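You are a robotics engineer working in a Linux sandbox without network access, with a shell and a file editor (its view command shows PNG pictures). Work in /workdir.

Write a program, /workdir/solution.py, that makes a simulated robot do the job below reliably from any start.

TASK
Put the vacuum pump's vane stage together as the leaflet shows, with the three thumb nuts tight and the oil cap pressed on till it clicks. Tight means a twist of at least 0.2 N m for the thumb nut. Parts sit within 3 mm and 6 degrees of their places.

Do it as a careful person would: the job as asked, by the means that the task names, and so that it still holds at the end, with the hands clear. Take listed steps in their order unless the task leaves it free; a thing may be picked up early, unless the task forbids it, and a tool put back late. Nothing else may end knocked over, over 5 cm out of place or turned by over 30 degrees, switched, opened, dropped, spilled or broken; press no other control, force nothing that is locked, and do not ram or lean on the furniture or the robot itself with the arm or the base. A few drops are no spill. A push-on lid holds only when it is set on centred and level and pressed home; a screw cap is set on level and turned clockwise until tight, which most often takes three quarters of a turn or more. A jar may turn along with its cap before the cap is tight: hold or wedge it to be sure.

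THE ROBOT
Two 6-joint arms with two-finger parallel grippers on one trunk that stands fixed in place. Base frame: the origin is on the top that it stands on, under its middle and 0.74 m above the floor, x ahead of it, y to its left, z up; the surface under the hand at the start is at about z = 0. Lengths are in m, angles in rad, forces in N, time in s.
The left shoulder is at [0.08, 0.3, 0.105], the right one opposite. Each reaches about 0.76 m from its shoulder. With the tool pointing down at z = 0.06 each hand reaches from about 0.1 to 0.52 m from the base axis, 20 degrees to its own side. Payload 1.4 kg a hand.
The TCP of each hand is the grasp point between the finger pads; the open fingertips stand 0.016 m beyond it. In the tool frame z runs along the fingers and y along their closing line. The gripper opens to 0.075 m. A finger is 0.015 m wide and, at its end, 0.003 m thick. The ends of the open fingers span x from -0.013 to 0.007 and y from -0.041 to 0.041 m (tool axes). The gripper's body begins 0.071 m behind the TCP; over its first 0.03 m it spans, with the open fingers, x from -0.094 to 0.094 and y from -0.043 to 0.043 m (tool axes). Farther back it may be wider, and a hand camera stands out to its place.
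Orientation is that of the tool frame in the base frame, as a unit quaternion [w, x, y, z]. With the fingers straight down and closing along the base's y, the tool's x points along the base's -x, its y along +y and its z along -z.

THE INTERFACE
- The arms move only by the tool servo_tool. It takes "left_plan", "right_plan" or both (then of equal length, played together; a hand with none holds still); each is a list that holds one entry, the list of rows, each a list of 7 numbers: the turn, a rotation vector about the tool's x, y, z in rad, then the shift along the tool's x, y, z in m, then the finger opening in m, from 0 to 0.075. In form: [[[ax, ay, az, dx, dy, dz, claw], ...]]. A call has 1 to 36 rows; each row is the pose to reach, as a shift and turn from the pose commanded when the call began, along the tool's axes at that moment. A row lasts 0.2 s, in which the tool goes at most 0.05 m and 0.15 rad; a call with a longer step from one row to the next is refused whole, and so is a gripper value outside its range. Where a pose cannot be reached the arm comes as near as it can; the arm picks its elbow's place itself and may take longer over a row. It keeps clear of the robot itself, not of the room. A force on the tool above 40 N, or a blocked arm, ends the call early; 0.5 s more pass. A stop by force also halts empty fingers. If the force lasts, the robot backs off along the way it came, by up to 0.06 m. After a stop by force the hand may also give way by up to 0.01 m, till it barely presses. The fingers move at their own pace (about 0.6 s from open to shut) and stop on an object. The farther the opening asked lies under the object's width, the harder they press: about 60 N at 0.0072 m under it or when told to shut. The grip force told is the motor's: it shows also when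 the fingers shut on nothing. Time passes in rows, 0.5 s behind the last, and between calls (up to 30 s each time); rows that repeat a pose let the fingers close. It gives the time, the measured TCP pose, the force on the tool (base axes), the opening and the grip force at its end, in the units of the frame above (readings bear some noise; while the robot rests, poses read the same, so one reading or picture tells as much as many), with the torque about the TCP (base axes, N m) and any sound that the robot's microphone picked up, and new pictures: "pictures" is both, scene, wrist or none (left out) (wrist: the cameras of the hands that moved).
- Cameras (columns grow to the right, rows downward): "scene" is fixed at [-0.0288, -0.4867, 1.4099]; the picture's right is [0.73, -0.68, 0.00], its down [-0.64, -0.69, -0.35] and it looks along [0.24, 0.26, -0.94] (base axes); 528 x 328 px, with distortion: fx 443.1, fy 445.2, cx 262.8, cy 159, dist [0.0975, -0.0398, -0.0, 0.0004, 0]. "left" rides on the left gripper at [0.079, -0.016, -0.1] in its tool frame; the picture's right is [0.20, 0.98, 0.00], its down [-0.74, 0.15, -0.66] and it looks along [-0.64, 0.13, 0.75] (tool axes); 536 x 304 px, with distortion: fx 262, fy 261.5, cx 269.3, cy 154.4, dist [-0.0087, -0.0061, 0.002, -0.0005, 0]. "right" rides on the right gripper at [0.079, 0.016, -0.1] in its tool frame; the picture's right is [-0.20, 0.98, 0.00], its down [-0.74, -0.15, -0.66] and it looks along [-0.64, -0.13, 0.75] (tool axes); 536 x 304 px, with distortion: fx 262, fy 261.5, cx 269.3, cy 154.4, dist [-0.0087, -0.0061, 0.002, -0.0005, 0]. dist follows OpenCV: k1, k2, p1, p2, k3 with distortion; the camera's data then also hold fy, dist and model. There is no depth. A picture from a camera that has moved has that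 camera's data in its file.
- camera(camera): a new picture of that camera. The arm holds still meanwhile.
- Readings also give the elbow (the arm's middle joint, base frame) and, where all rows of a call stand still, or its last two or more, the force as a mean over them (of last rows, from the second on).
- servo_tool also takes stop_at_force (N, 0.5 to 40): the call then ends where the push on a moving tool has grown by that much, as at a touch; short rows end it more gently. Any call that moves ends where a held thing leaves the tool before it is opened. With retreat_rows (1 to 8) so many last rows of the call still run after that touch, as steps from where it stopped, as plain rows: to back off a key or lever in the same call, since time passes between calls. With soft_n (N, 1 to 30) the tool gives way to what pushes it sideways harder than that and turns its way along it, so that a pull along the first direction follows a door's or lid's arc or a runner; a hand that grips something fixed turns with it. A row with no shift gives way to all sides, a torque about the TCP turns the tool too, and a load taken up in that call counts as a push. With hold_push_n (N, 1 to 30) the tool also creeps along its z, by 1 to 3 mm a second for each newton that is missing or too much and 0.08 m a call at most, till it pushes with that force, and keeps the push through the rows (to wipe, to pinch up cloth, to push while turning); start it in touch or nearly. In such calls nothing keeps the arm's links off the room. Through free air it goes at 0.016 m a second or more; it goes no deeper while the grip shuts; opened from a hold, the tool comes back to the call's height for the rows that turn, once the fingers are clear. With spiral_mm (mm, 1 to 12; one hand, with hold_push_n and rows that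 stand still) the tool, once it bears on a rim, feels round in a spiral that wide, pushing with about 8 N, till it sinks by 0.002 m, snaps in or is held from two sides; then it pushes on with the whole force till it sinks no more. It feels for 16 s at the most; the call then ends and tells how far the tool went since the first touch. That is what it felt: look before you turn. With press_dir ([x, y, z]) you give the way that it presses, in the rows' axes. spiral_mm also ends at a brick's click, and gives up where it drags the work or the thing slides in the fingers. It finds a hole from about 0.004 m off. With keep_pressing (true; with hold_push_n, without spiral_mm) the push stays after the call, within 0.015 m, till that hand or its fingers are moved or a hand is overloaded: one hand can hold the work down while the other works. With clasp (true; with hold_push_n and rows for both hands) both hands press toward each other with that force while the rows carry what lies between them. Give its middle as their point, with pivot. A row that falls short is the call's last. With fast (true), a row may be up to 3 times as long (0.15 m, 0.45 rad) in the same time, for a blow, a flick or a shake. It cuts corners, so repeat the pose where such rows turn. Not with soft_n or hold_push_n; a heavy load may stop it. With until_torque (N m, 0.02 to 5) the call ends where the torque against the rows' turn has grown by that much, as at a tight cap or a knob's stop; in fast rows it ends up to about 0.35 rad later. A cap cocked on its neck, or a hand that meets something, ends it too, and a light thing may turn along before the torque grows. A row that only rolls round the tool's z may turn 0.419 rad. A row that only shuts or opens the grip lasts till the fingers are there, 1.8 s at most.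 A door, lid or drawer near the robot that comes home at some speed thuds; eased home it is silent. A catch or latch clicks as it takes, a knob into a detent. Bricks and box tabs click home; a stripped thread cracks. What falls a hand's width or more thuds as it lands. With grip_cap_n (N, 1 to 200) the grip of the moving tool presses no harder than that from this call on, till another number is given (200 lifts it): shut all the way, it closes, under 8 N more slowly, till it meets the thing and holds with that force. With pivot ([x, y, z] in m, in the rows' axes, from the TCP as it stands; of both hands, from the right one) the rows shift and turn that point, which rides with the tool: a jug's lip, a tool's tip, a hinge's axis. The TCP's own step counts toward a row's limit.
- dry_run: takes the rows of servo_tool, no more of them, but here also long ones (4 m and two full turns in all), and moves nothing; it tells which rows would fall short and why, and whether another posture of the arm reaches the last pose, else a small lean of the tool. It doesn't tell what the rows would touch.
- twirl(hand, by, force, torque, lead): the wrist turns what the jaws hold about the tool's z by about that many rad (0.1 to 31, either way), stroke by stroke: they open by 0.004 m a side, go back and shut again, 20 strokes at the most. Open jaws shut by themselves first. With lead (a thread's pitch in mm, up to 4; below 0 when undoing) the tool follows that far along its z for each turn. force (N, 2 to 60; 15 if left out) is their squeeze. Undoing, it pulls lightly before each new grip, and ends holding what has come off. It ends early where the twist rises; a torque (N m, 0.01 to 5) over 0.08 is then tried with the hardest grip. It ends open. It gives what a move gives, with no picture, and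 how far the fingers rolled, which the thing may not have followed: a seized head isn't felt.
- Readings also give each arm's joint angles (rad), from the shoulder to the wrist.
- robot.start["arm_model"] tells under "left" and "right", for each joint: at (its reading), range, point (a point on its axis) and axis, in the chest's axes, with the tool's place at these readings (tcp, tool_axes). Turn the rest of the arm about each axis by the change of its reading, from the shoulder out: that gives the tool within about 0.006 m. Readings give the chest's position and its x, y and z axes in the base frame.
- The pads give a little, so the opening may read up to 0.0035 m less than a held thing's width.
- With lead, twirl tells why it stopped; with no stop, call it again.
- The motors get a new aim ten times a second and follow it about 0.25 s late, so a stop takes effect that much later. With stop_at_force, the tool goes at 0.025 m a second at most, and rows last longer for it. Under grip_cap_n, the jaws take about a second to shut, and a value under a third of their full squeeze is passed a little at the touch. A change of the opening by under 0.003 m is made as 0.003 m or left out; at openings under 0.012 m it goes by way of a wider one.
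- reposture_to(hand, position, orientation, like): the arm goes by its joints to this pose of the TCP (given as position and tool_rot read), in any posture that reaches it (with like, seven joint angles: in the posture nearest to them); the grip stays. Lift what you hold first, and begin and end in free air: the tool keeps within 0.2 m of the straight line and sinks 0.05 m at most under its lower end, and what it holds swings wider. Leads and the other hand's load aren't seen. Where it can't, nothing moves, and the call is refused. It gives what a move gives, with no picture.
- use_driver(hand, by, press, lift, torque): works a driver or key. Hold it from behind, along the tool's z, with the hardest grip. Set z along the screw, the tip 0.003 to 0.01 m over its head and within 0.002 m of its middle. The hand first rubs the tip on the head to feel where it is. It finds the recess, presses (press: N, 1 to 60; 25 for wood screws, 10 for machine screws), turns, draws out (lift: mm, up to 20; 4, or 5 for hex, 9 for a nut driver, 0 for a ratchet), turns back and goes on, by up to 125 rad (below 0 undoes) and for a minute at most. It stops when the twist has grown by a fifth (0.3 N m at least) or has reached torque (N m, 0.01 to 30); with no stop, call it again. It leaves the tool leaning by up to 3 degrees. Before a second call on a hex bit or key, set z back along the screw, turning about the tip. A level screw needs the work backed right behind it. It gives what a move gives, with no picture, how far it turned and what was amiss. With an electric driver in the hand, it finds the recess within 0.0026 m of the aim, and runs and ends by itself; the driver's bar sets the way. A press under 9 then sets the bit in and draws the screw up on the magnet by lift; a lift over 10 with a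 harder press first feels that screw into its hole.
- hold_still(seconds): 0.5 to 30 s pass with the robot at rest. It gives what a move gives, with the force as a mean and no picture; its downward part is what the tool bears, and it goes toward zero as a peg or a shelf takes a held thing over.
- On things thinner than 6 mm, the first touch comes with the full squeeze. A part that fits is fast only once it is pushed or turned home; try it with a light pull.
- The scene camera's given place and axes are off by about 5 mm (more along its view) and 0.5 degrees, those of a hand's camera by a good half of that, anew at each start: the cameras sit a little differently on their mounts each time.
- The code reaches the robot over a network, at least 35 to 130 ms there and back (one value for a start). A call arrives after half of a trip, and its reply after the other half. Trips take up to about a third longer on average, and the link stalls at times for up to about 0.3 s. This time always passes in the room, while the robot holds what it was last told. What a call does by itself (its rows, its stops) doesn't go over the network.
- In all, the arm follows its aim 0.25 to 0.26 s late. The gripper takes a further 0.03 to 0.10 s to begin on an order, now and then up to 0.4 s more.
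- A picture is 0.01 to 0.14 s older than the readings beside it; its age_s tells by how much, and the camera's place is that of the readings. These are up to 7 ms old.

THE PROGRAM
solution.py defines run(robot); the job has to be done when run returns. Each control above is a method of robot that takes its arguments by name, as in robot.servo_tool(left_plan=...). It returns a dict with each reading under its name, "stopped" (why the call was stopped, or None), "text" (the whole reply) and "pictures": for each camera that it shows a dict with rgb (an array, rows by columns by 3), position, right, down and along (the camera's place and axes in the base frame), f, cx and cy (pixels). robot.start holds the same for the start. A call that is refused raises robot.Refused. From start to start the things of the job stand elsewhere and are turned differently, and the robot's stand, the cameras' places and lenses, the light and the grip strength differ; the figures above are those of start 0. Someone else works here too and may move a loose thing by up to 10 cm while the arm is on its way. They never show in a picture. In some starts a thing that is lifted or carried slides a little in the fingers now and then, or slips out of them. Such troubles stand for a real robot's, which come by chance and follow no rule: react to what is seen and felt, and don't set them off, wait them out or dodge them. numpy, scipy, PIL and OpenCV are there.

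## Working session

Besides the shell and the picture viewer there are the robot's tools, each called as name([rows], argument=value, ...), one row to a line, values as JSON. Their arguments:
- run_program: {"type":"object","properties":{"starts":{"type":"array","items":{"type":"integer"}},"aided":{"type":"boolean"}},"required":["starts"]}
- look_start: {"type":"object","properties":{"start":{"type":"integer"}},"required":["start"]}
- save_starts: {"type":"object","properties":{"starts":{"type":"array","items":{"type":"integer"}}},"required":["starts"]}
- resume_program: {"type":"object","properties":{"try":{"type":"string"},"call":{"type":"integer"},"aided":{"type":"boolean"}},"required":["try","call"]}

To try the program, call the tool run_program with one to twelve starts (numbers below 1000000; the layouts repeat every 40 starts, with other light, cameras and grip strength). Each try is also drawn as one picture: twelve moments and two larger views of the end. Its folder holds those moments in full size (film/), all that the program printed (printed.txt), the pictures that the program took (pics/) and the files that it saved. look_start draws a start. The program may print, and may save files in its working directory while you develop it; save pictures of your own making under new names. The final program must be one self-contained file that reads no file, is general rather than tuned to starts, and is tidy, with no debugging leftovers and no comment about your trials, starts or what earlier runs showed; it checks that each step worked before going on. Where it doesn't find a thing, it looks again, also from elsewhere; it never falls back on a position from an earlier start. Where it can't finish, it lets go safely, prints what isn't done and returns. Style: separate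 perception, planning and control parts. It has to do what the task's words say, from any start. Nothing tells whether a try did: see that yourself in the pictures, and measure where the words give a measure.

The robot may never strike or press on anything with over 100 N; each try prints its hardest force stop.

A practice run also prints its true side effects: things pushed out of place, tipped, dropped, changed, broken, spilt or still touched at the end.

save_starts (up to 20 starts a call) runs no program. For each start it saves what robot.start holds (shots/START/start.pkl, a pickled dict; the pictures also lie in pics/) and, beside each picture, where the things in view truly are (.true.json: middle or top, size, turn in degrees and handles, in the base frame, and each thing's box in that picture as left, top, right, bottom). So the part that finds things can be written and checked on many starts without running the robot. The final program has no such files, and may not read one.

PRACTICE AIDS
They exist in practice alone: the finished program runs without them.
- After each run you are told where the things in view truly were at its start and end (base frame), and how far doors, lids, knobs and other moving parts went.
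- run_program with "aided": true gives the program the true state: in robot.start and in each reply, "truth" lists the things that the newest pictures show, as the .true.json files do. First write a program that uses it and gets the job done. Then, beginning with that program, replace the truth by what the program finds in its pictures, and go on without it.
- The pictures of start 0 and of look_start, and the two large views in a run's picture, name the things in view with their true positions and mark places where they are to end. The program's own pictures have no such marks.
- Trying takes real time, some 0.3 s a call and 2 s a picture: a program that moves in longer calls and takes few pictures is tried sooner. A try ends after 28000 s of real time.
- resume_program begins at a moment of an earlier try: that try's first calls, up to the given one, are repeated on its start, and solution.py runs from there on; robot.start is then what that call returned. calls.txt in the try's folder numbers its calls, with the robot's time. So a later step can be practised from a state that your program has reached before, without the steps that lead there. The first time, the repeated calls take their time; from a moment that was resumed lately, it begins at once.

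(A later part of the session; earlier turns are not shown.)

```bash
cd /workdir; wc -l src/*.py; cat build.py; ls dev runs
```

```text
    28 src/00_head.py
     2 src/01_trace.py
   131 src/10_geometry.py
   285 src/20_shapes.py
   129 src/25_kinds.py
   353 src/30_perception.py
   239 src/35_world.py
   306 src/50_planning.py
   220 src/60_control.py
   408 src/70_job.py
  2101 total
import glob,sys
src=[open(f).read().rstrip()+'\n' for f in sorted(glob.glob('/workdir/src/*.py'))]
code='\n\n'.join(src)
open('/workdir/dev/sol.py','w').write(code)
if len(sys.argv)>1:
    if sys.argv[1]=='clean': open('/workdir/solution.py','w').write(code)
    else: open('/workdir/solution.py','w').write(code+'\n\n'+''.join(open('/workdir/dev/'+f+'.py').read()+'\n' for f in ['harness']+sys.argv[1:] if f!='dev'))
dev:
__pycache__
cp.py
e1.py
e10.py
e2.py
e3.py
e4.py
e5.py
e6.py
e7.py
e8.py
e9.py
ed.py
edge.py
full.py
harness.py
kin.py
layouts.py
ld.py
mo.py
plot.py
probe.py
rep
res.py
sim.py
sm
sol.py
tr
truth.py
view.py

runs:
003_start1
004_start2
005_start2
006_start2
007_start2
008_start5
009_start5
010_start5
011_start5
012_start5
013_start5
014_start0
014_start11
014_start12
014_start18
014_start23
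014_start26
014_start28
014_start32
014_start34
014_start39
014_start4
014_start7
015_start1
015_start14
015_start18
015_start23
015_start27
015_start34
015_start6
015_start9
016_start18
016_start19
016_start5
017_start11
017_start19
017_start2
017_start26
017_start5
017_start7
018_start18
018_start19
018_start5
018_start7
019_start5
020_start0
020_start19
020_start5
020_start7
021_start0
022_start0
023_start0
024_start0
025_start0
026_start1
026_start12
026_start14
026_start23
026_start27
026_start3
026_start34
026_start39
026_start7
026_start8
027_start1
027_start18
027_start23
027_start29
027_start33
027_start34
027_start39
027_start7
028_start10
028_start13
028_start15
028_start16
028_start17
028_start20
028_start23
028_start34
029_start23
030_start10
```

```bash
cd /workdir; cat src/50_planning.py
```

```text
# ======================================================================================
# Planning: free space, routes, and the choice of arm and grip
# ======================================================================================

def stand_shape():
    """The mast between the arms, and their feet."""
    s = Shape()
    s.cylinder(0, 0, 20, 0, 700)
    s.cylinder(0, 0, 36, 0, 60)
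    for y in (-300, 300):
        s.cylinder(60, y, 28, 0, 130)
        s.solids.append(Hull([np.array([60 + r * np.cos(a), y + r * np.sin(a) + 71 * np.sign(np.sin(a)), z]) * MM
                              for a in np.arange(1, 16, 2) * np.pi / 8 for r, z in ((25, 0), (25, 48), (12, 64))]))
    return s.finish()


STAND = stand_shape()
PARKED = np.array([-0.8, -0.25, 1.55, 1.4, np.pi / 2, 0])
HAND_BULK = np.array([[0, 0, -0.03], [-0.04, 0, -0.09], [0.04, 0, -0.09]])
EASY_LOW = np.maximum(JOINT_LOW, [-2.3, -0.5, 0.55, -2, 0.5, -3])
NATURAL_DOWN = unit(np.array([0.176, 0, 1]))  # in the tool frame, as the hand works best leaning a little
APPROACH = 0.03  # the height from which the fingers come down on a thing


class Seat:
    """A place for a thing, in the frame of the thing that takes it. Heights count from that place: the
    thing meets the first rim at mouth, and the fingers let go at release. push is in N."""

    def __init__(self, kind, parent, local, mouth=0.0, release=0.0, push=0.0):
        self.kind, self.parent, self.local, self.push = kind, parent, local, push
        self.mouth, self.release, self.entry = mouth * MM, release * MM, (mouth + 16) * MM
        self.thing, self.done = None, False

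    def pose(self, height=0.0):
        return shift(0, 0, height) @ (np.eye(4) if self.parent is None else self.parent.pose()) @ self.local

    def offset(self, thing):
        """The turn and shift from the seat to the thing along the base's axes, less the turn that a round
        thing doesn't show."""
        T = inverse(self.pose()) @ thing.pose()
        return np.kron(np.eye(2), self.pose()[:3, :3]) @ untwist(T @ spin(Z, -yaw_of(T)) if thing.kind.round else T)


def ease(q):
    """Like joint_margin, but it also keeps the arm from folding onto itself or stretching straight."""
    return np.minimum(joint_margin(q), np.nan_to_num((q - EASY_LOW).min(-1), nan=-1.0))


def is_parked(hand):
    return abs(hand.q - PARKED).max() < 0.1


def between(waypoints, step=0.03):
    """Joint vectors along straight lines through the waypoints, the first one included."""
    parts = [np.asarray(waypoints[:1])]
    for a, b in zip(waypoints, waypoints[1:]):
        parts.append(np.linspace(a, b, int(abs((b - a) * [1, 1, 1, 0.7, 0.6, 0.4]).max() / step) + 2)[1:])
    return np.concatenate(parts)


class Planner:
    def __init__(self, world):
        self.world, self.random = world, np.random.default_rng(0)

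    @staticmethod
    def link_spheres(points):
        """Spheres along the upper arm, the forearm and the wrist."""
        centres = [points[..., a, :] + t * (points[..., a + 1, :] - points[..., a, :])
                   for a, ts in ((1, (0.25, 0.5, 0.75, 1)), (2, (0.25, 0.5, 0.75, 1)), (3, (1,))) for t in ts]
        return np.stack(centres, -2), np.full(len(centres), 0.045)

    @staticmethod
    def with_load(hand, spheres, ignore, pad):
        """Some spheres of a hand, and more on the skin of what it holds."""
        if hand.held is None or hand.held is ignore:
            return spheres
        skin = apply(hand.held.local, hand.held.shape.skin)
        return np.r_[spheres, np.c_[skin, np.full(len(skin), pad)]]

    def elbow_room(self, hand, q, ignore=None):
        """The least distance of the hand from its own upper arm, and of both from the stand."""
        T, points, _ = hand.chain.links(q)
        guard = self.with_load(hand, guard_spheres(hand.camera_y), ignore, 0.015)
        centres, upper_arm = apply(T, guard[:, :3]), np.linspace(points[:, 1], points[:, 2], 14, axis=1)
        distance = np.minimum(norm(centres[:, :, None] - upper_arm[:, None]).min(2) - 0.03, STAND.distance(centres))
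        links, radii = self.link_spheres(points)
        return np.minimum((distance - guard[:, 3]).min(1), (STAND.solids[0].distance(links) - radii).min(1))

    def clearance(self, hand, q, gap, ignore=None, alone=False, table=True):
        """The least distance of the arm and its load from the table, the things and the other arm."""
        T, points, _ = hand.chain.links(q + hand.error(q))
        own, (links, link_radii) = self.with_load(hand, hand_spheres(gap, hand.camera_y), ignore, 0), self.link_spheres(points)
        centres, radii = np.concatenate([apply(T, own[:, :3]), links[:, 3:]], 1), np.r_[own[:, 3], link_radii[3:]]
        least = (centres[..., 2] - radii).min(1) if table else np.ones(len(q))
        for other in () if alone else set(self.world.hands.values()) - {hand}:
            T_other, points, _ = other.chain.links(other.q)
            bulk = np.r_[self.link_spheres(points)[0], apply(T_other, HAND_BULK)]
            least = np.minimum(least, (norm(centres[:, :, None] - bulk) - radii[:, None] - 0.075).min((1, 2)))
        for thing in self.world.things:
            if thing is not hand.held and thing is not ignore:
                local = apply(inverse(thing.pose()), centres)
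                near = norm(local - thing.shape.middle) - radii < thing.shape.radius + 0.03
                if near.any():
                    distance = np.ones(near.shape)
                    distance[near] = thing.shape.distance(local[near])
                    least = np.minimum(least, (distance - radii).min(1))
        return least

    @staticmethod
    def raised(hand, q, height):
        """The joints with the tool lifted by shoulder and elbow alone."""
        q = q.copy()
        for _ in range(4):
            J = hand.chain.jacobian(q, hand.chain.tool(q)[:3, 3])[3:, 1:3]
            q[1:3] += np.linalg.solve(J.T @ J + 1e-3 * np.eye(2), J.T @ Z * height / 4)
        return np.clip(q, EASY_LOW + 0.03, JOINT_HIGH - 0.03)

    def is_free(self, hand, path, gap, care):
        """Whether the path keeps its distance from all else, or near its ends no less than there."""
        tcp = hand.chain.tool(path)[:, :3, 3]
        leeway = [0.2 * care * np.maximum(norm(tcp - tcp[k]) - 0.03, 0) - 0.002 / care for k in (0, -1)]

        def enough(room, wanted):
            return (room >= np.minimum(care * wanted, np.minimum(room[0] + leeway[0], room[-1] + leeway[1]))).all()
        return enough(self.elbow_room(hand, path), 0.025) and enough(self.clearance(hand, path, gap), 0.014)

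    def route(self, hand, goal, gap):
        """A free path of joint vectors from where the arm is to the goal."""
        ways = [[self.raised(hand, hand.q + share * (goal - hand.q), h) for h in (0.03, 0.06, 0.1, 0.15)] for share in (0, 0.5, 1)]
        detours = [[]] + [[via] for via in ways[0] + ways[1] + ways[2]] + [[a, b] for a in ways[0] + ways[1] for b in ways[2]]
        detours.sort(key=lambda vias: len(between([hand.q, *vias, goal])))
        for _ in range(60):
            via = self.raised(hand, (hand.q + goal) / 2 + self.random.normal(0, [0.4, 0.4, 0.3, 0.4, 0.2, 0.6]), 0.12)
            detours.append([ways[0][1]] * self.random.integers(2) + [via] + [ways[2][1]] * self.random.integers(2))
        for care, vias in itertools.product((1.0, 0.5), detours):
            path = between([hand.q, *vias, goal])
            if self.is_free(hand, path, gap, care):
                return path
        raise Trouble("there is no free way for the arm")

    def cost(self, hand, tools, rises, gap, ignore, least=-0.002, leeway=0.0):
        """How awkward each tool pose is, if the tool also has to reach the rises straight above it. It needs
        a least clearance; a leeway (in rad) lets it come nearer to the limits of joints and lean."""
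        q = np.array([hand.joints_for(shift(0, 0, rise) @ tools) for rise in rises])
        margin, lean = ease(q).min(0), angle_between(tools[..., :3, :3] @ NATURAL_DOWN, -Z)
        cost, usable = np.full(margin.shape, np.inf), (margin > 0.07 - leeway) & (lean < 58 * DEG + leeway)
        if usable.any():
            room = self.clearance(hand, q[0][usable], gap, ignore, alone=True)
            elbow_room = np.min([self.elbow_room(hand, level[usable], ignore) for level in q], axis=0)
            cost[usable] = np.where((room > least) & (elbow_room > least / 2 - 0.004),
                                    30 * np.maximum(0.25 - margin[usable], 0) ** 2 + 4000 * np.maximum(0.03 - elbow_room, 0) ** 2
                                    + 0.004 / (np.clip(room, 0, 0.012) + 0.001) - 3000 * np.minimum(room, 0) + lean[usable] ** 2, np.inf)
        return cost

    def grip_costs(self, hand, thing, seat=None):
        """The cost of each grip on a thing, where it is or in a seat. Rows: its turns; columns: its grips."""
        kind, cost = thing.kind, thing.kind.costs / 2
        T, rise, play = (seat.pose(seat.release), seat.entry - seat.release, 0.005) if seat else (thing.pose(), APPROACH, 0.007)
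        if seat is None and hand in thing.barred:
            cost[thing.barred[hand]] = np.inf
        for width, aside in np.unique(np.c_[kind.widths, kind.asides], axis=0):
            same, aside = (kind.widths == width) & (kind.asides == aside), 0 if seat else aside
            cost[same] += self.cost(hand, T @ kind.grips[same] @ shift(0, aside, 0), (0, rise), width + 2 * abs(aside) + play,
                                    thing, 0.0 if seat else -0.002)
        return cost.reshape(len(kind.turns), -1)

    def grips(self, things, seat):
        """The ways to carry one of the things to a seat in one grip, best first: (thing, hand, grip index)."""
        options = []
        for hand in self.world.hands.values():
            picking = np.array([self.grip_costs(hand, thing) for thing in things])
            if np.isfinite(picking).any():
                cost = (picking + self.grip_costs(hand, things[0], seat).min(0)).reshape(len(things), -1)
                options += [(cost[i, k], things[i], hand, k) for i, k in np.argwhere(np.isfinite(cost))]
        return [option[1:] for option in sorted(options, key=lambda option: option[0])]

    def free_places(self, thing, near):
        """Places on the table with room for a thing, in the order of their detour on its way to a point."""
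        places = np.mgrid[0.2:0.48:0.03, -0.5:0.51:0.03, 0:1].reshape(3, -1).T
        room = np.minimum(STAND.distance(places + 0.003 * Z), self.world.distance(places + 0.003 * Z, but=thing))
        places = places[room > thing.shape.radius + 0.03]
        return places[np.argsort(norm(places - thing.middle()) + norm(places - near))]

    def spare_seat(self, thing, seat):
        """A free place on the table, standing or lying, that the thing can be brought to and from which it
        gets to its seat with the least fuss."""
        def holds(where):
            return np.concatenate([self.grip_costs(hand, thing, where).min(0) for hand in self.world.hands.values()])
        kind, held = thing.kind, isinstance(thing.parent, Hand)
        spares = [Seat(kind, None, shift(place) @ spin(Z, self.random.uniform(0, 2 * np.pi)) @ rest)
                  for place in self.free_places(thing, (seat or thing).pose()[:3, 3])[:80:2] for rest in kind.rests[:2]]
        there = np.array([holds(spare) for spare in spares])
        onward, transfer = (there + (holds(seat) if seat else 0)).min(1), (there[:, None] + there).min(2)
        for _ in range(2):
            onward = np.minimum(onward, (transfer + onward).min(1) + 3)
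        total = onward + (0 if held else (there + holds(None)).min(1))
        for k in np.argsort(total)[:np.isfinite(total).sum()]:
            if not held or self.best_turn(thing.parent, spares[k]) is not None:
                return spares[k]
        thing.barred = {}
        raise Trouble("there is no way to grip it")

    def fingertips_on(self, hand, thing):
        """The pose in the thing at which the shut fingertips touch the highest place of its top."""
        crown = thing.kind.crowns[apply(thing.pose(), thing.kind.crowns)[:, 2].argmax()]
        cost = self.cost(hand, thing.pose() @ shift(crown + 0.002 * Z) @ FINGERTIPS, (0, APPROACH), 0.0, thing)
        if np.isinf(cost.min()):
            raise Trouble("the fingertips cannot get on top of it")
        return shift(crown) @ FINGERTIPS[(cost + abs(FINGERTIPS[:, 2, 0])).argmin()]

    def viewpoint(self, hand, point, distance, unlike=()):
        """A tool pose from which the camera sees a point well, and from another side than before."""
        tools = (spin(Z, ALL_ROUND * DEG)[:, None] @ spin(Y, -np.array(PITCHES) * DEG) @ DOWN).reshape(-1, 4, 4)
        ray = hand.camera.local[:3, :3] @ unit(np.array([0, -0.28, 1]))
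        tools[:, :3, 3] = point - tools[:, :3, :3] @ (hand.camera.local[:3, 3] + distance * ray)
        rays = tools[:, :3, :3] @ ray
        cost = self.cost(hand, tools, (0,), 0.075, None, 0.035) + 2 * angle_between(rays, -Z) ** 2
        cost += 0.1 * np.nan_to_num(abs(hand.joints_for(tools) - hand.q).max(1))
        for eye in unlike:
            cost += 3 * np.exp(-(angle_between(rays, point - eye) / 0.4) ** 2)
        return tools[cost.argmin()] if np.isfinite(cost.min()) else None

    def stroke(self, nut, seat):
        """A hand, and a long clockwise run of grips on a nut that it can sweep through, in the seat's frame."""
        options = []
        for grips, hand in itertools.product(NUT_SWEEPS, self.world.hands.values()):
            free = self.cost(hand, seat.pose() @ grips, (0, APPROACH), NUT_OPENING, nut, 0.003) < 2.5
            run = max(np.split(grips, np.flatnonzero(~free)), key=len)[1:]
            options.append((hand, run[max(0, len(run) - 36) // 2:][:36]))
        hand, run = max(options, key=lambda option: min(len(option[1]), 30) - is_parked(option[0]))
        if len(run) < 6:
            raise Trouble("the fingers have no room to turn it")
        return hand, run

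    def best_turn(self, hand, seat):
        """The turn in the seat that suits the hand that holds the thing; None if it is out of reach."""
        thing = hand.held
        tools = seat.pose(seat.release) @ thing.kind.turns @ inverse(thing.local)
        cost = self.cost(hand, tools, (0, seat.entry - seat.release), hand.gap + 0.005, thing, -0.003, leeway=0.07)
        return thing.kind.turns[cost.argmin()] if np.isfinite(cost.min()) else None


class Reach:
    """One way for a hand to take a thing: how wide it opens, the height from which it comes down, which
    is clear of all around, and the room that the fingers have on the way."""

    def __init__(self, planner, thing, hand, k):
        self.planner, self.thing, self.hand, self.k = planner, thing, hand, k
        plays = np.arange(0.002, 0.0081, 0.0015)
        gaps = np.minimum(thing.kind.widths[k] + 2 * (abs(thing.kind.asides[k]) + plays), 0.075)
        self.opening = gaps[np.minimum([self.room_at([0], gap)[0] for gap in gaps], plays).argmax()]
        heights = np.arange(6) * APPROACH / 2
        rooms = self.room_at(heights, self.opening)
        best = 2 + np.minimum(rooms[2:], 0.012).argmax()
        self.height, self.room = heights[best], rooms[:best + 1].min()

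    def pose(self, height=0.0):
        kind = self.thing.kind
        return shift(0, 0, height) @ self.thing.pose() @ kind.grips[self.k] @ shift(0, kind.asides[self.k], 0)

    def joints(self, heights):
        return self.hand.joints_for(np.array([self.pose(height) for height in heights]))

    def room_at(self, heights, gap):
        q = self.joints(heights)
        return np.where(ease(q) > 0, self.planner.clearance(self.hand, np.nan_to_num(q), gap, self.thing, alone=True, table=False), -1)


class Lookout:
    """Chooses from where to look for things: high postures in which the camera looks nearly straight down."""

    def __init__(self, world, planner):
        self.world, self.planner = world, planner
        cells = np.mgrid[0:0.7:0.025, -0.8:0.81:0.025, 0.02:0.03].reshape(3, -1).T
        reach = np.min([norm(cells - hand.chain.base) for hand in world.hands.values()], axis=0)
        self.cells = cells[(reach < 0.68) & (STAND.distance(cells) > 0.02)]
        hand = world.hands["left"]
        q = planner.random.uniform([-1.9, -0.4, 1.0, 0.9, 0.7, -1.95], [0.9, 0.4, 2.0, 1.45, 2.4, 1.95], (30000, 6))
        tool = hand.chain.tool(q)
        self.postures = q[(abs(tool[:, 2, 3] - 0.32) < 0.05) & (tool[:, 1, 3] > 0.02)
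                          & ((tool @ hand.camera.local)[:, 2, 2] < -0.85)][:400]

    def expectation(self, near=None):
        """How likely each cell is to hold a missing thing: close to where it was, or among the others."""
        known = [thing.pose()[:2, 3] for thing in self.world.things if thing.parent is None]
        middle = np.mean([(0.3, 0.0)] * 2 + known, axis=0)
        likely = np.exp(-0.5 * norm((self.cells[:, :2] - middle) / [0.3, 0.4]) ** 2)
        return likely if near is None else likely + 200 * np.exp(-0.5 * (norm(self.cells - near) / 0.08) ** 2)

    def coverage(self, hand, q, kinds):
        """For each kind, posture and cell: how well a thing that stands there would show, from 0 to 1."""
        cameras = hand.pose_at(q) @ hand.camera.local
        seen = (self.cells - cameras[:, None, :3, 3]) @ cameras[:, :3, :3]
        room, sharpness = room_in_view(seen), np.clip((0.66 - norm(seen)) / 0.16, 0, 1)
        return np.array([np.clip((room - min(kind.shape.radius, 0.07)) / 0.04 + 0.3, 0, 1) * sharpness for kind in kinds])

    def next_view(self, kinds, wanted):
        """The hand and posture that show most of the wanted cells for the least travel."""
        options = []
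        for hand in self.world.hands.values():
            gain = np.einsum("kpc,kc->p", self.coverage(hand, self.postures, kinds), wanted)
            gain *= np.minimum(self.planner.clearance(hand, self.postures, 0.0, alone=True),
                               self.planner.elbow_room(hand, self.postures)) > 0.04
            gain /= 1 + 0.06 * abs(self.postures - hand.q).max(1) + 0.3 * is_parked(hand)
            options.append((gain.max(), hand, self.postures[gain.argmax()]))
        return max(options, key=lambda option: option[0])[1:]
```

```bash
cd /workdir; cat src/70_job.py
```

```text
# ======================================================================================
# The job
# ======================================================================================

PARTS = {PIN: 2, ROTOR: 1, RING: 1, VANE: 4, COVER: 1, NUT: 3, CAP: 1}
ON_THE_TABLE = {PUMP: 1, LEAFLET: 1, RING: 1, COVER: 1, VANE_RACK: 1, PIN_RACK: 1, ROTOR: 1, NUT: 3, CAP: 1}
PUSH_FIT = 27.0  # N, enough for the tightest dowel or cap
TIGHT = 0.2  # N m, the least twist of a nut
THREAD = 6.8 * 2 * np.pi  # the most that a nut turns before it is down
HOME = 0.002  # how far from its place a part may seem to be


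class Job:
    def __init__(self, robot):
        self.world = World()
        self.planner = Planner(self.world)
        self.lookout = Lookout(self.world, self.planner)
        self.arms = {name: Arm(robot, self.world, hand) for name, hand in self.world.hands.items()}
        self.to_do = dict(PARTS)

    # ---- the steps of the leaflet

    def seats(self):
        """The seats in their order. The first two nuts come up again, to be tried once the third is down."""
        def at(x, y, z):
            return shift(x * MM, y * MM, z * MM)
        pump, = self.world.all(PUMP)
        for x, y in DOWELS:
            yield Seat(PIN, pump, at(x, y, -12), mouth=12, push=PUSH_FIT)
        yield Seat(ROTOR, pump, at(*SHAFT, 0), mouth=24.5)
        yield Seat(RING, pump, at(0, 0, 0), mouth=STUD_MM, release=14)
        for quarter in spin(Z, np.arange(4) * np.pi / 2):
            yield Seat(VANE, self.world.all(ROTOR)[0], quarter @ at(18.5, 0, 0), mouth=STAGE_MM, release=15)
        yield Seat(COVER, pump, at(0, 0, STAGE_MM), mouth=STUD_MM - STAGE_MM)
        nuts = [Seat(NUT, pump, at(x, y, STAGE_MM + COVER_MM), mouth=14.5, release=7.5) for x, y in STUDS]
        yield from nuts + nuts[:2]
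        yield Seat(CAP, self.world.all(COVER)[0], at(0, 0, 23.2), mouth=8, push=PUSH_FIT)

    def assemble(self):
        self.persist("table", self.survey)
        for seat in self.seats():
            self.complete(seat)

    def complete(self, seat):
        def step():
            if not seat.done:
                self.fill(seat)
            if seat.kind is NUT:
                self.screw_down(seat)
        self.persist(seat.kind.name, step, seat)
        self.to_do[seat.kind] -= not seat.done
        seat.done = True

    def persist(self, name, step, seat=None):
        """Repeats a step till it has worked, and backs off after each failure."""
        for attempt in range(12):
            try:
                if attempt:
                    self.back_off(seat)
                return step()
            except Trouble as trouble:
                print(f"{name}: {trouble}")
                trace("TROUBLE", trouble)
        raise Impasse(f"{name}: giving up")

    def fill(self, seat):
        """Brings a part home in its seat, by way of free places on the table if one grip won't do. A part
        that an earlier attempt has left in the seat is checked once more before it is taken out."""
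        if seat.thing in self.world.things and seat.thing.fitted:
            with contextlib.suppress(Trouble):
                seat.thing.seen = None
                return self.check(self.arm_near(seat.thing.middle()), seat)
        self.search(PARTS)
        for _ in range(3):
            if self.planner.grips(self.loose(seat), seat):
                break
            thing = self.planner.random.choice(self.loose(seat))
            spare = self.planner.spare_seat(thing, seat)
            spare.thing = thing
            self.set_down(self.pick(spare), spare)
        arm = self.pick(seat)
        self.present(arm, seat)
        seat.thing = arm.hand.held
        with contextlib.suppress(Slip):  # so near to the seat, it may well have fallen in
            self.insert(arm, seat)
        self.release(arm, seat)
        self.check(arm, seat)

    def back_off(self, seat):
        """Gets the hands clear of the work, and puts down what they hold."""
        for arm in self.arms.values():
            if not is_parked(arm.hand):
                if arm.hand.held is None and arm.is_gripping():
                    arm.open_by(0.007)
                for _ in range(2):
                    with contextlib.suppress(Trouble):
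                        arm.rise(APPROACH, learn=False)
                if arm.hand.held is not None:
                    self.set_down(arm, self.planner.spare_seat(arm.hand.held, seat))

    def finish(self):
        """Lets go, takes both hands away, and tells what is left undone."""
        for arm in self.arms.values():
            with contextlib.suppress(Trouble):
                if arm.hand.held is not None:
                    self.back_off(None)
                if not is_parked(arm.hand):
                    self.travel(arm, PARKED)
        undone = ", ".join(f"{count} x {kind.name}" for kind, count in self.to_do.items() if count)
        print(f"Not done: {undone}." if undone else "The vane stage is together, the nuts are tight and the cap is on.")

    # ---- getting about

    def travel(self, arm, goal, opening=None, look=False):
        path = self.planner.route(arm.hand, goal, max(arm.hand.gap, opening or 0))
        if opening is not None:
            arm.opening = opening
        arm.follow(path, look=look)

    def use(self, hand):
        """The arm of a hand, once the other arm is out of its way."""
        for arm in self.arms.values():
            if arm.hand is not hand and not is_parked(arm.hand):
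                self.travel(arm, PARKED)
        return self.arms[hand.name]

    def arm_near(self, point):
        return self.use(min(self.world.hands.values(), key=lambda hand: norm(point - hand.chain.base) + 0.1 * is_parked(hand)))

    def close_in(self, arm, target, tolerance):
        """Brings the tool to a target, checking by sight. The target is a function, as each picture may shift it."""
        misses, setbacks = [], 0
        while True:
            misses.append(norm((target() - arm.hand.pose())[:3, 3]))
            trace("at grip", untwist(inverse(arm.hand.pose()) @ target()) / np.repeat([DEG, MM], 3))
            setbacks += len(misses) > 1 and misses[-1] > 0.8 * min(misses[:-1])
            if misses[-1] < tolerance or setbacks == 3:
                break
            arm.nudge(target(), target()[:3, 3], spread(1.5, 1.5, 1, 1), look=True)
        if misses[-1] > tolerance + 0.0025:
            raise Trouble("the fingers do not get to it")

    # ---- finding things

    def survey(self):
        for arm in self.arms.values():
            arm.follow(between([arm.hand.q, self.planner.raised(arm.hand, arm.hand.q, 0.1), PARKED]), look=True)
        self.search(ON_THE_TABLE)

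    def search(self, wanted):
        """Looks the table over, view by view, till so many things of each kind are known. How a lost
        thing lies is told only by a close look."""
        def missing():
            return [kind for kind, count in wanted.items() if len(self.world.all(kind)) < count]
        unseen, lost_near = {kind: 1.0 for kind in missing()}, self.world.lost_near
        if missing() and lost_near is not None:
            self.look_around(missing())
        for view in range(36):
            kinds = [kind for kind in missing() if kind is not LEAFLET or view < 8]
            if not kinds:
                return
            likely = self.lookout.expectation(lost_near)
            hand, posture = self.lookout.next_view(kinds, [likely * unseen[kind] for kind in kinds])
            self.travel(self.use(hand), posture, 0.0, look=True)
            for kind, shown in zip(kinds, self.lookout.coverage(hand, hand.q[None], kinds)):
                unseen[kind] = unseen[kind] * (1 - 0.8 * shown[0])
                while kind in missing() and (thing := self.world.discover(kind)):
                    if lost_near is not None:
                        self.world.lose(thing)
                        self.look_around([kind])
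                        break
        raise Impasse("found no " + ", no ".join(kind.name for kind in kinds))

    def look_around(self, kinds):
        """Looks from several sides at the place where a thing was lost, till one of the kinds shows."""
        point, eyes = self.world.lost_near, []
        arm = self.arm_near(point)
        while len(eyes) < 4 and self.look_at(arm, point, 0.25, eyes, 0.0) and not any(map(self.world.discover, kinds)):
            eyes.append(arm.hand.camera.pose()[:3, 3])

    def look_at(self, arm, point, distance, unlike, opening):
        """Takes a picture of a point from another side than some earlier ones, if the arm can."""
        tool = self.planner.viewpoint(arm.hand, point, distance, unlike)
        if tool is not None:
            self.travel(arm, arm.hand.joints_for(tool), opening, look=True)
        return tool is not None

    def inspect(self, arm, thing, unlike=(), distance=0.2):
        """Takes a good look at a thing, and tells whether it shows."""
        return self.look_at(arm, thing.middle(), distance + 0.6 * thing.shape.radius, unlike, 0.075) and thing.seen

    def get_bearings(self, arm, thing, q):
        """Looks at a thing from a safe distance till the hand knows its way to a posture close to it."""
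        hand, eyes = arm.hand, []
        while len(eyes) < 3 and hand.doubt(q, thing) > 4.5 * MM:
            trace("doubt", thing.name, hand.doubt(q, thing) / MM)
            self.inspect(arm, thing, eyes, 0.2 if eyes else 0.23)
            eyes.append(hand.camera.pose()[:3, 3])

    # ---- picking up

    def loose(self, seat):
        """The parts that may go to a seat: the one that is meant for it, else all that are in none."""
        return [seat.thing] if seat.thing in self.world.things else [t for t in self.world.all(seat.kind) if not t.fitted]

    def choose(self, seat):
        """The best way to take a part for the seat that the robot lets an arm go."""
        for thing, hand, k in self.planner.grips(self.loose(seat), seat):
            reach, arm = Reach(self.planner, thing, hand, k), self.use(hand)
            way_down = reach.joints((reach.height, reach.height / 2, 0, -0.003))
            with contextlib.suppress(Trouble):
                if arm.can_follow(np.r_[self.planner.route(hand, way_down[0], reach.opening), way_down], reach.opening):
                    return arm, reach
            thing.bar(hand, k)
        raise Trouble("no grip on it is left to try")

    def reach_for(self, seat):
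        """Brings open fingers over a thing for the seat, following it if it has been moved."""
        for _ in range(8):
            arm, reach = self.choose(seat)
            hand, thing, planned = arm.hand, reach.thing, reach.joints([0])[0]
            trace("grip", thing.name, hand.name, "yaw", round(yaw_of(reach.pose() @ DOWN) / DEG), "pitch", round(np.arcsin(-reach.pose()[2, 0]) / DEG), round(np.arcsin(-thing.kind.grips[reach.k][2, 0]) / DEG), round(thing.kind.widths[reach.k] / MM), "aside", thing.kind.asides[reach.k], "open", round(reach.opening / MM), "room", round(reach.room / MM), reach.height)
            if seat.parent is not None:
                over_seat = hand.joints_for(seat.pose(seat.entry) @ thing.kind.turns @ thing.kind.grips[reach.k])
                self.get_bearings(arm, seat.parent, over_seat[ease(over_seat).argmax()])
            self.get_bearings(arm, thing, planned)
            if not abs(reach.joints([0]) - planned).max() < 0.04:
                continue
            before = thing.middle()
            self.travel(arm, reach.joints([reach.height])[0], reach.opening, look=True)
            if not thing.seen and not self.inspect(arm, thing):
                trace("MOVED", thing.name)
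                self.world.lose(thing)
                self.search(PARTS)
            elif norm(thing.middle() - before) < 0.008 and reach.room_at([0], reach.opening)[0] > min(reach.room - MM, 0):
                if norm((hand.pose() - reach.pose(reach.height))[:3, 3]) < APPROACH:
                    return arm, reach
                thing.bar(hand, reach.k)
        raise Trouble("it is not where it seemed to be")

    def pick(self, seat):
        arm, reach = self.reach_for(seat)
        hand, thing = arm.hand, reach.thing
        thing.bar(hand, reach.k)
        if reach.room < 0.008:
            self.close_in(arm, lambda: reach.pose(reach.height), max(reach.room, 2.5 * MM))
        self.close_in(arm, reach.pose, 1.6 * MM)
        floor = thing.shape.lowest(thing.pose())
        if thing.middle()[2] - floor < 0.005:  # the fingertips have to go right down beside a flat thing
            arm.rise(floor - apply(hand.pose(), FINGER_TIP)[:, 2].min() - 0.5 * MM, learn=False)
        arm.shut_on(thing.kind.widths[reach.k])
        self.world.grasp(hand, thing, reach.k)
        arm.rise(reach.height, look=True)
        trace("in hand", (untwist(thing.local @ thing.kind.grips[reach.k]) / np.repeat([DEG, MM], 3)))
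        return arm

    # ---- putting in

    def carry(self, arm, seat, height, fine=False, **options):
        """Moves the held thing straight to a height over its seat. Returns how it lies to the seat."""
        thing, goal = arm.hand.held, seat.pose(height)
        if thing.kind.round:
            goal = goal @ spin(Z, yaw_of(inverse(goal) @ thing.pose()))
        if fine:
            turn = min(1.5, 0.035 / thing.shape.radius)
            arm.nudge(goal @ inverse(thing.local), thing.pose()[:3, 3], spread(turn, turn, 0.7, 1.5), look=True)
        else:
            arm.move(goal @ inverse(thing.local), look=True, **options)
        return self.report(thing, seat, f"at {height / MM:.0f}")

    def present(self, arm, seat):
        hand = arm.hand
        turn = self.planner.best_turn(hand, seat)
        if turn is None:
            raise Trouble("its place is out of reach")
        seat.local = seat.local @ turn
        self.travel(arm, hand.joints_for(seat.pose(seat.entry) @ inverse(hand.held.local)), look=True)
        self.report(hand.held, seat, "presented")

    def line_up(self, arm, seat):
        """Brings the held thing just over the mouth of its seat."""
        offset = seat.offset(arm.hand.held)
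        for _ in range(5):
            if offset[5] < seat.mouth + MM:
                arm.rise(seat.mouth + 0.006 - offset[5])
            offset = self.carry(arm, seat, seat.mouth + (0.004 if norm(offset[3:5]) < 0.006 else 0.01), fine=True)
            if norm(offset[3:5]) < 0.8 * MM and abs(offset[2]) * arm.hand.held.shape.radius < 0.6 * MM:
                return

    def insert(self, arm, seat):
        """Lowers the held thing through the mouth of its seat, by sight and then by feel."""
        thing, arm.clicked = arm.hand.held, False
        for _ in range(4):
            self.line_up(arm, seat)
            offset = self.carry(arm, seat, max(seat.mouth - 0.007, seat.release - 0.002), learn=False)
            if offset[5] > seat.mouth - 0.004:
                arm.feel_in(8, 0.004)
                offset = self.report(thing, seat, "spiral")
            if offset[5] < seat.mouth - 0.004:
                break
            self.world.touch(thing, seat.pose(seat.mouth)[2, 3])
        else:
            raise Trouble("it does not go in")
        if offset[5] > seat.release + 0.003:
            offset = self.carry(arm, seat, seat.release, learn=False)
        if seat.push or offset[5] > seat.release + 0.003:
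            arm.press(seat.push or 12)
            offset = self.report(thing, seat, "pressed")
        if offset[5] > seat.release + 0.004 and not seat.push:
            raise Trouble("it sticks on the way in")

    def release(self, arm, seat):
        """Lets go, and looks where the thing has come to rest. All but a nut or a push fit slide on down."""
        thing = seat.thing
        rest = np.clip(seat.offset(thing)[5], 0, seat.mouth - 0.004) * (1 if seat.kind is NUT or seat.push else 0.25)
        self.world.release(arm.hand, thing, seat.parent, seat.local @ shift(0, 0, rest), spread(1, 1, 0.6, 1 + seat.release / MM / 3))
        thing.fitted = True
        arm.open_by(0.007)
        arm.rise(APPROACH, look=True)
        self.report(thing, seat, f"left {thing.seen}")

    def set_down(self, arm, spare):
        """Leaves the held thing in a free place of the table."""
        thing = arm.hand.held
        self.present(arm, spare)
        self.line_up(arm, spare)
        _, _, yaw, x, y, _ = self.carry(arm, spare, -0.002, learn=False)
        self.world.release(arm.hand, thing, None, shift(x, y, 0) @ spare.pose(), spread(0.05, 3 + abs(yaw) / DEG, 2, 0.2))
        arm.open_by(0.012)
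        arm.rise(APPROACH, look=True)

    def check(self, arm, seat):
        """Makes sure that a thing is in its seat, and presses it home if it stands proud."""
        thing, eyes = seat.thing, []
        while not self.shows_in_seat(thing, seat):
            if len(eyes) == 2:
                self.world.lose(thing)
                raise Trouble("it is not in its place")
            self.inspect(arm, thing, eyes)
            eyes.append(arm.hand.camera.pose()[:3, 3])
        offset = seat.offset(thing)
        if norm(offset[3:5]) > 1.5 * HOME or norm(offset[:3]) > 5 * DEG:
            raise Trouble("it sits askew")
        if thing.kind is CAP and not arm.clicked:
            self.tamp(arm, thing, seat)
            if not arm.clicked:
                raise Trouble("it has not clicked")
        elif thing.kind is not NUT and offset[5] > HOME and self.tamp(arm, thing, seat) > HOME + 1.5 * MM:
            raise Trouble("it does not go home")

    def shows_in_seat(self, thing, seat):
        """Whether the newest picture shows it. Of a vane that is home, only a brown patch in the slot shows."""
        if thing.kind is not VANE or thing.seen and seat.offset(thing)[5] > 0.007:
            return thing.seen
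        thing.put(seat.parent, seat.local, spread(1, 1, 0.6, 0.5))
        return self.world.shows_colour(thing, VANE.crowns)

    def tamp(self, arm, thing, seat):
        """Presses on a thing with the shut fingertips. Returns the height over the seat at which they feel it."""
        hand = arm.hand
        tips = self.planner.fingertips_on(hand, thing)
        self.travel(arm, hand.joints_for(shift(0, 0, APPROACH) @ thing.pose() @ tips), 0.0, look=True)
        self.close_in(arm, lambda: thing.pose() @ shift(0, 0, 0.004) @ tips, 1.5 * MM)
        arm.move(seat.pose() @ tips, learn=False)
        arm.press(seat.push or 10)
        height = (hand.pose() - seat.pose() @ tips)[2, 3]
        trace("tamped", height / MM)
        thing.put(seat.parent, seat.local @ shift(0, 0, max(height, 0.0)), spread(1, 1, 0.6, 1))
        arm.rise(APPROACH, look=True)
        return height

    # ---- the nuts

    def screw_down(self, seat):
        """Turns a nut clockwise, stroke by stroke, till it is down and withstands twice the least twist,
        or till the fingers have slid round it for more than a turn under one and a half times that."""
        nut, slid = seat.thing, 0.0
        hand, grips = self.planner.stroke(nut, seat)
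        arm, sweep, free_turn = self.use(hand), len(grips) * NUT_STEP, 0.0 if seat.done else THREAD
        self.get_bearings(arm, seat.parent, hand.joints_for(seat.pose() @ grips[0]))
        self.travel(arm, hand.joints_for(seat.pose(APPROACH) @ grips[0]), NUT_OPENING, look=True)
        for turned in np.arange(0, free_turn + 6 * np.pi, sweep):
            self.close_in(arm, lambda: seat.pose() @ grips[0], 2.5 * MM)
            arm.shut_on(NUT.widths[0])
            path = np.r_[[hand.q], hand.joints_for(seat.pose() @ grips[1:])]
            withstood = arm.wring(path, 2.1 * TIGHT, briskly=turned < free_turn)
            slid += sweep * (withstood > 1.5 * TIGHT)
            arm.rest(NUT_OPENING, rows=3)
            self.world.belief.loosen(nut.slot, spread(0, 0, 0, 0.7))
            arm.follow(np.r_[[hand.q], path[norm(path - hand.q).argmin():0:-1], [hand.joints_for(seat.pose() @ grips[0])]], look=True)
            if self.report(nut, seat, f"stroke {withstood:.2f}")[5] < HOME and (withstood >= 2.1 * TIGHT or slid > 3 * np.pi):
                arm.rise(APPROACH)
                return
        raise Trouble("it does not come tight")

    def report(self, thing, seat, what):
        e = seat.offset(thing)
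        trace(what, (e[:3] / DEG).round(1), (e[3:] / MM).round(1))
        return e


def run(robot):
    job = Job(robot)
    try:
        job.assemble()
    except (Impasse, robot.Refused) as reason:
        print(reason)
    job.finish()
```

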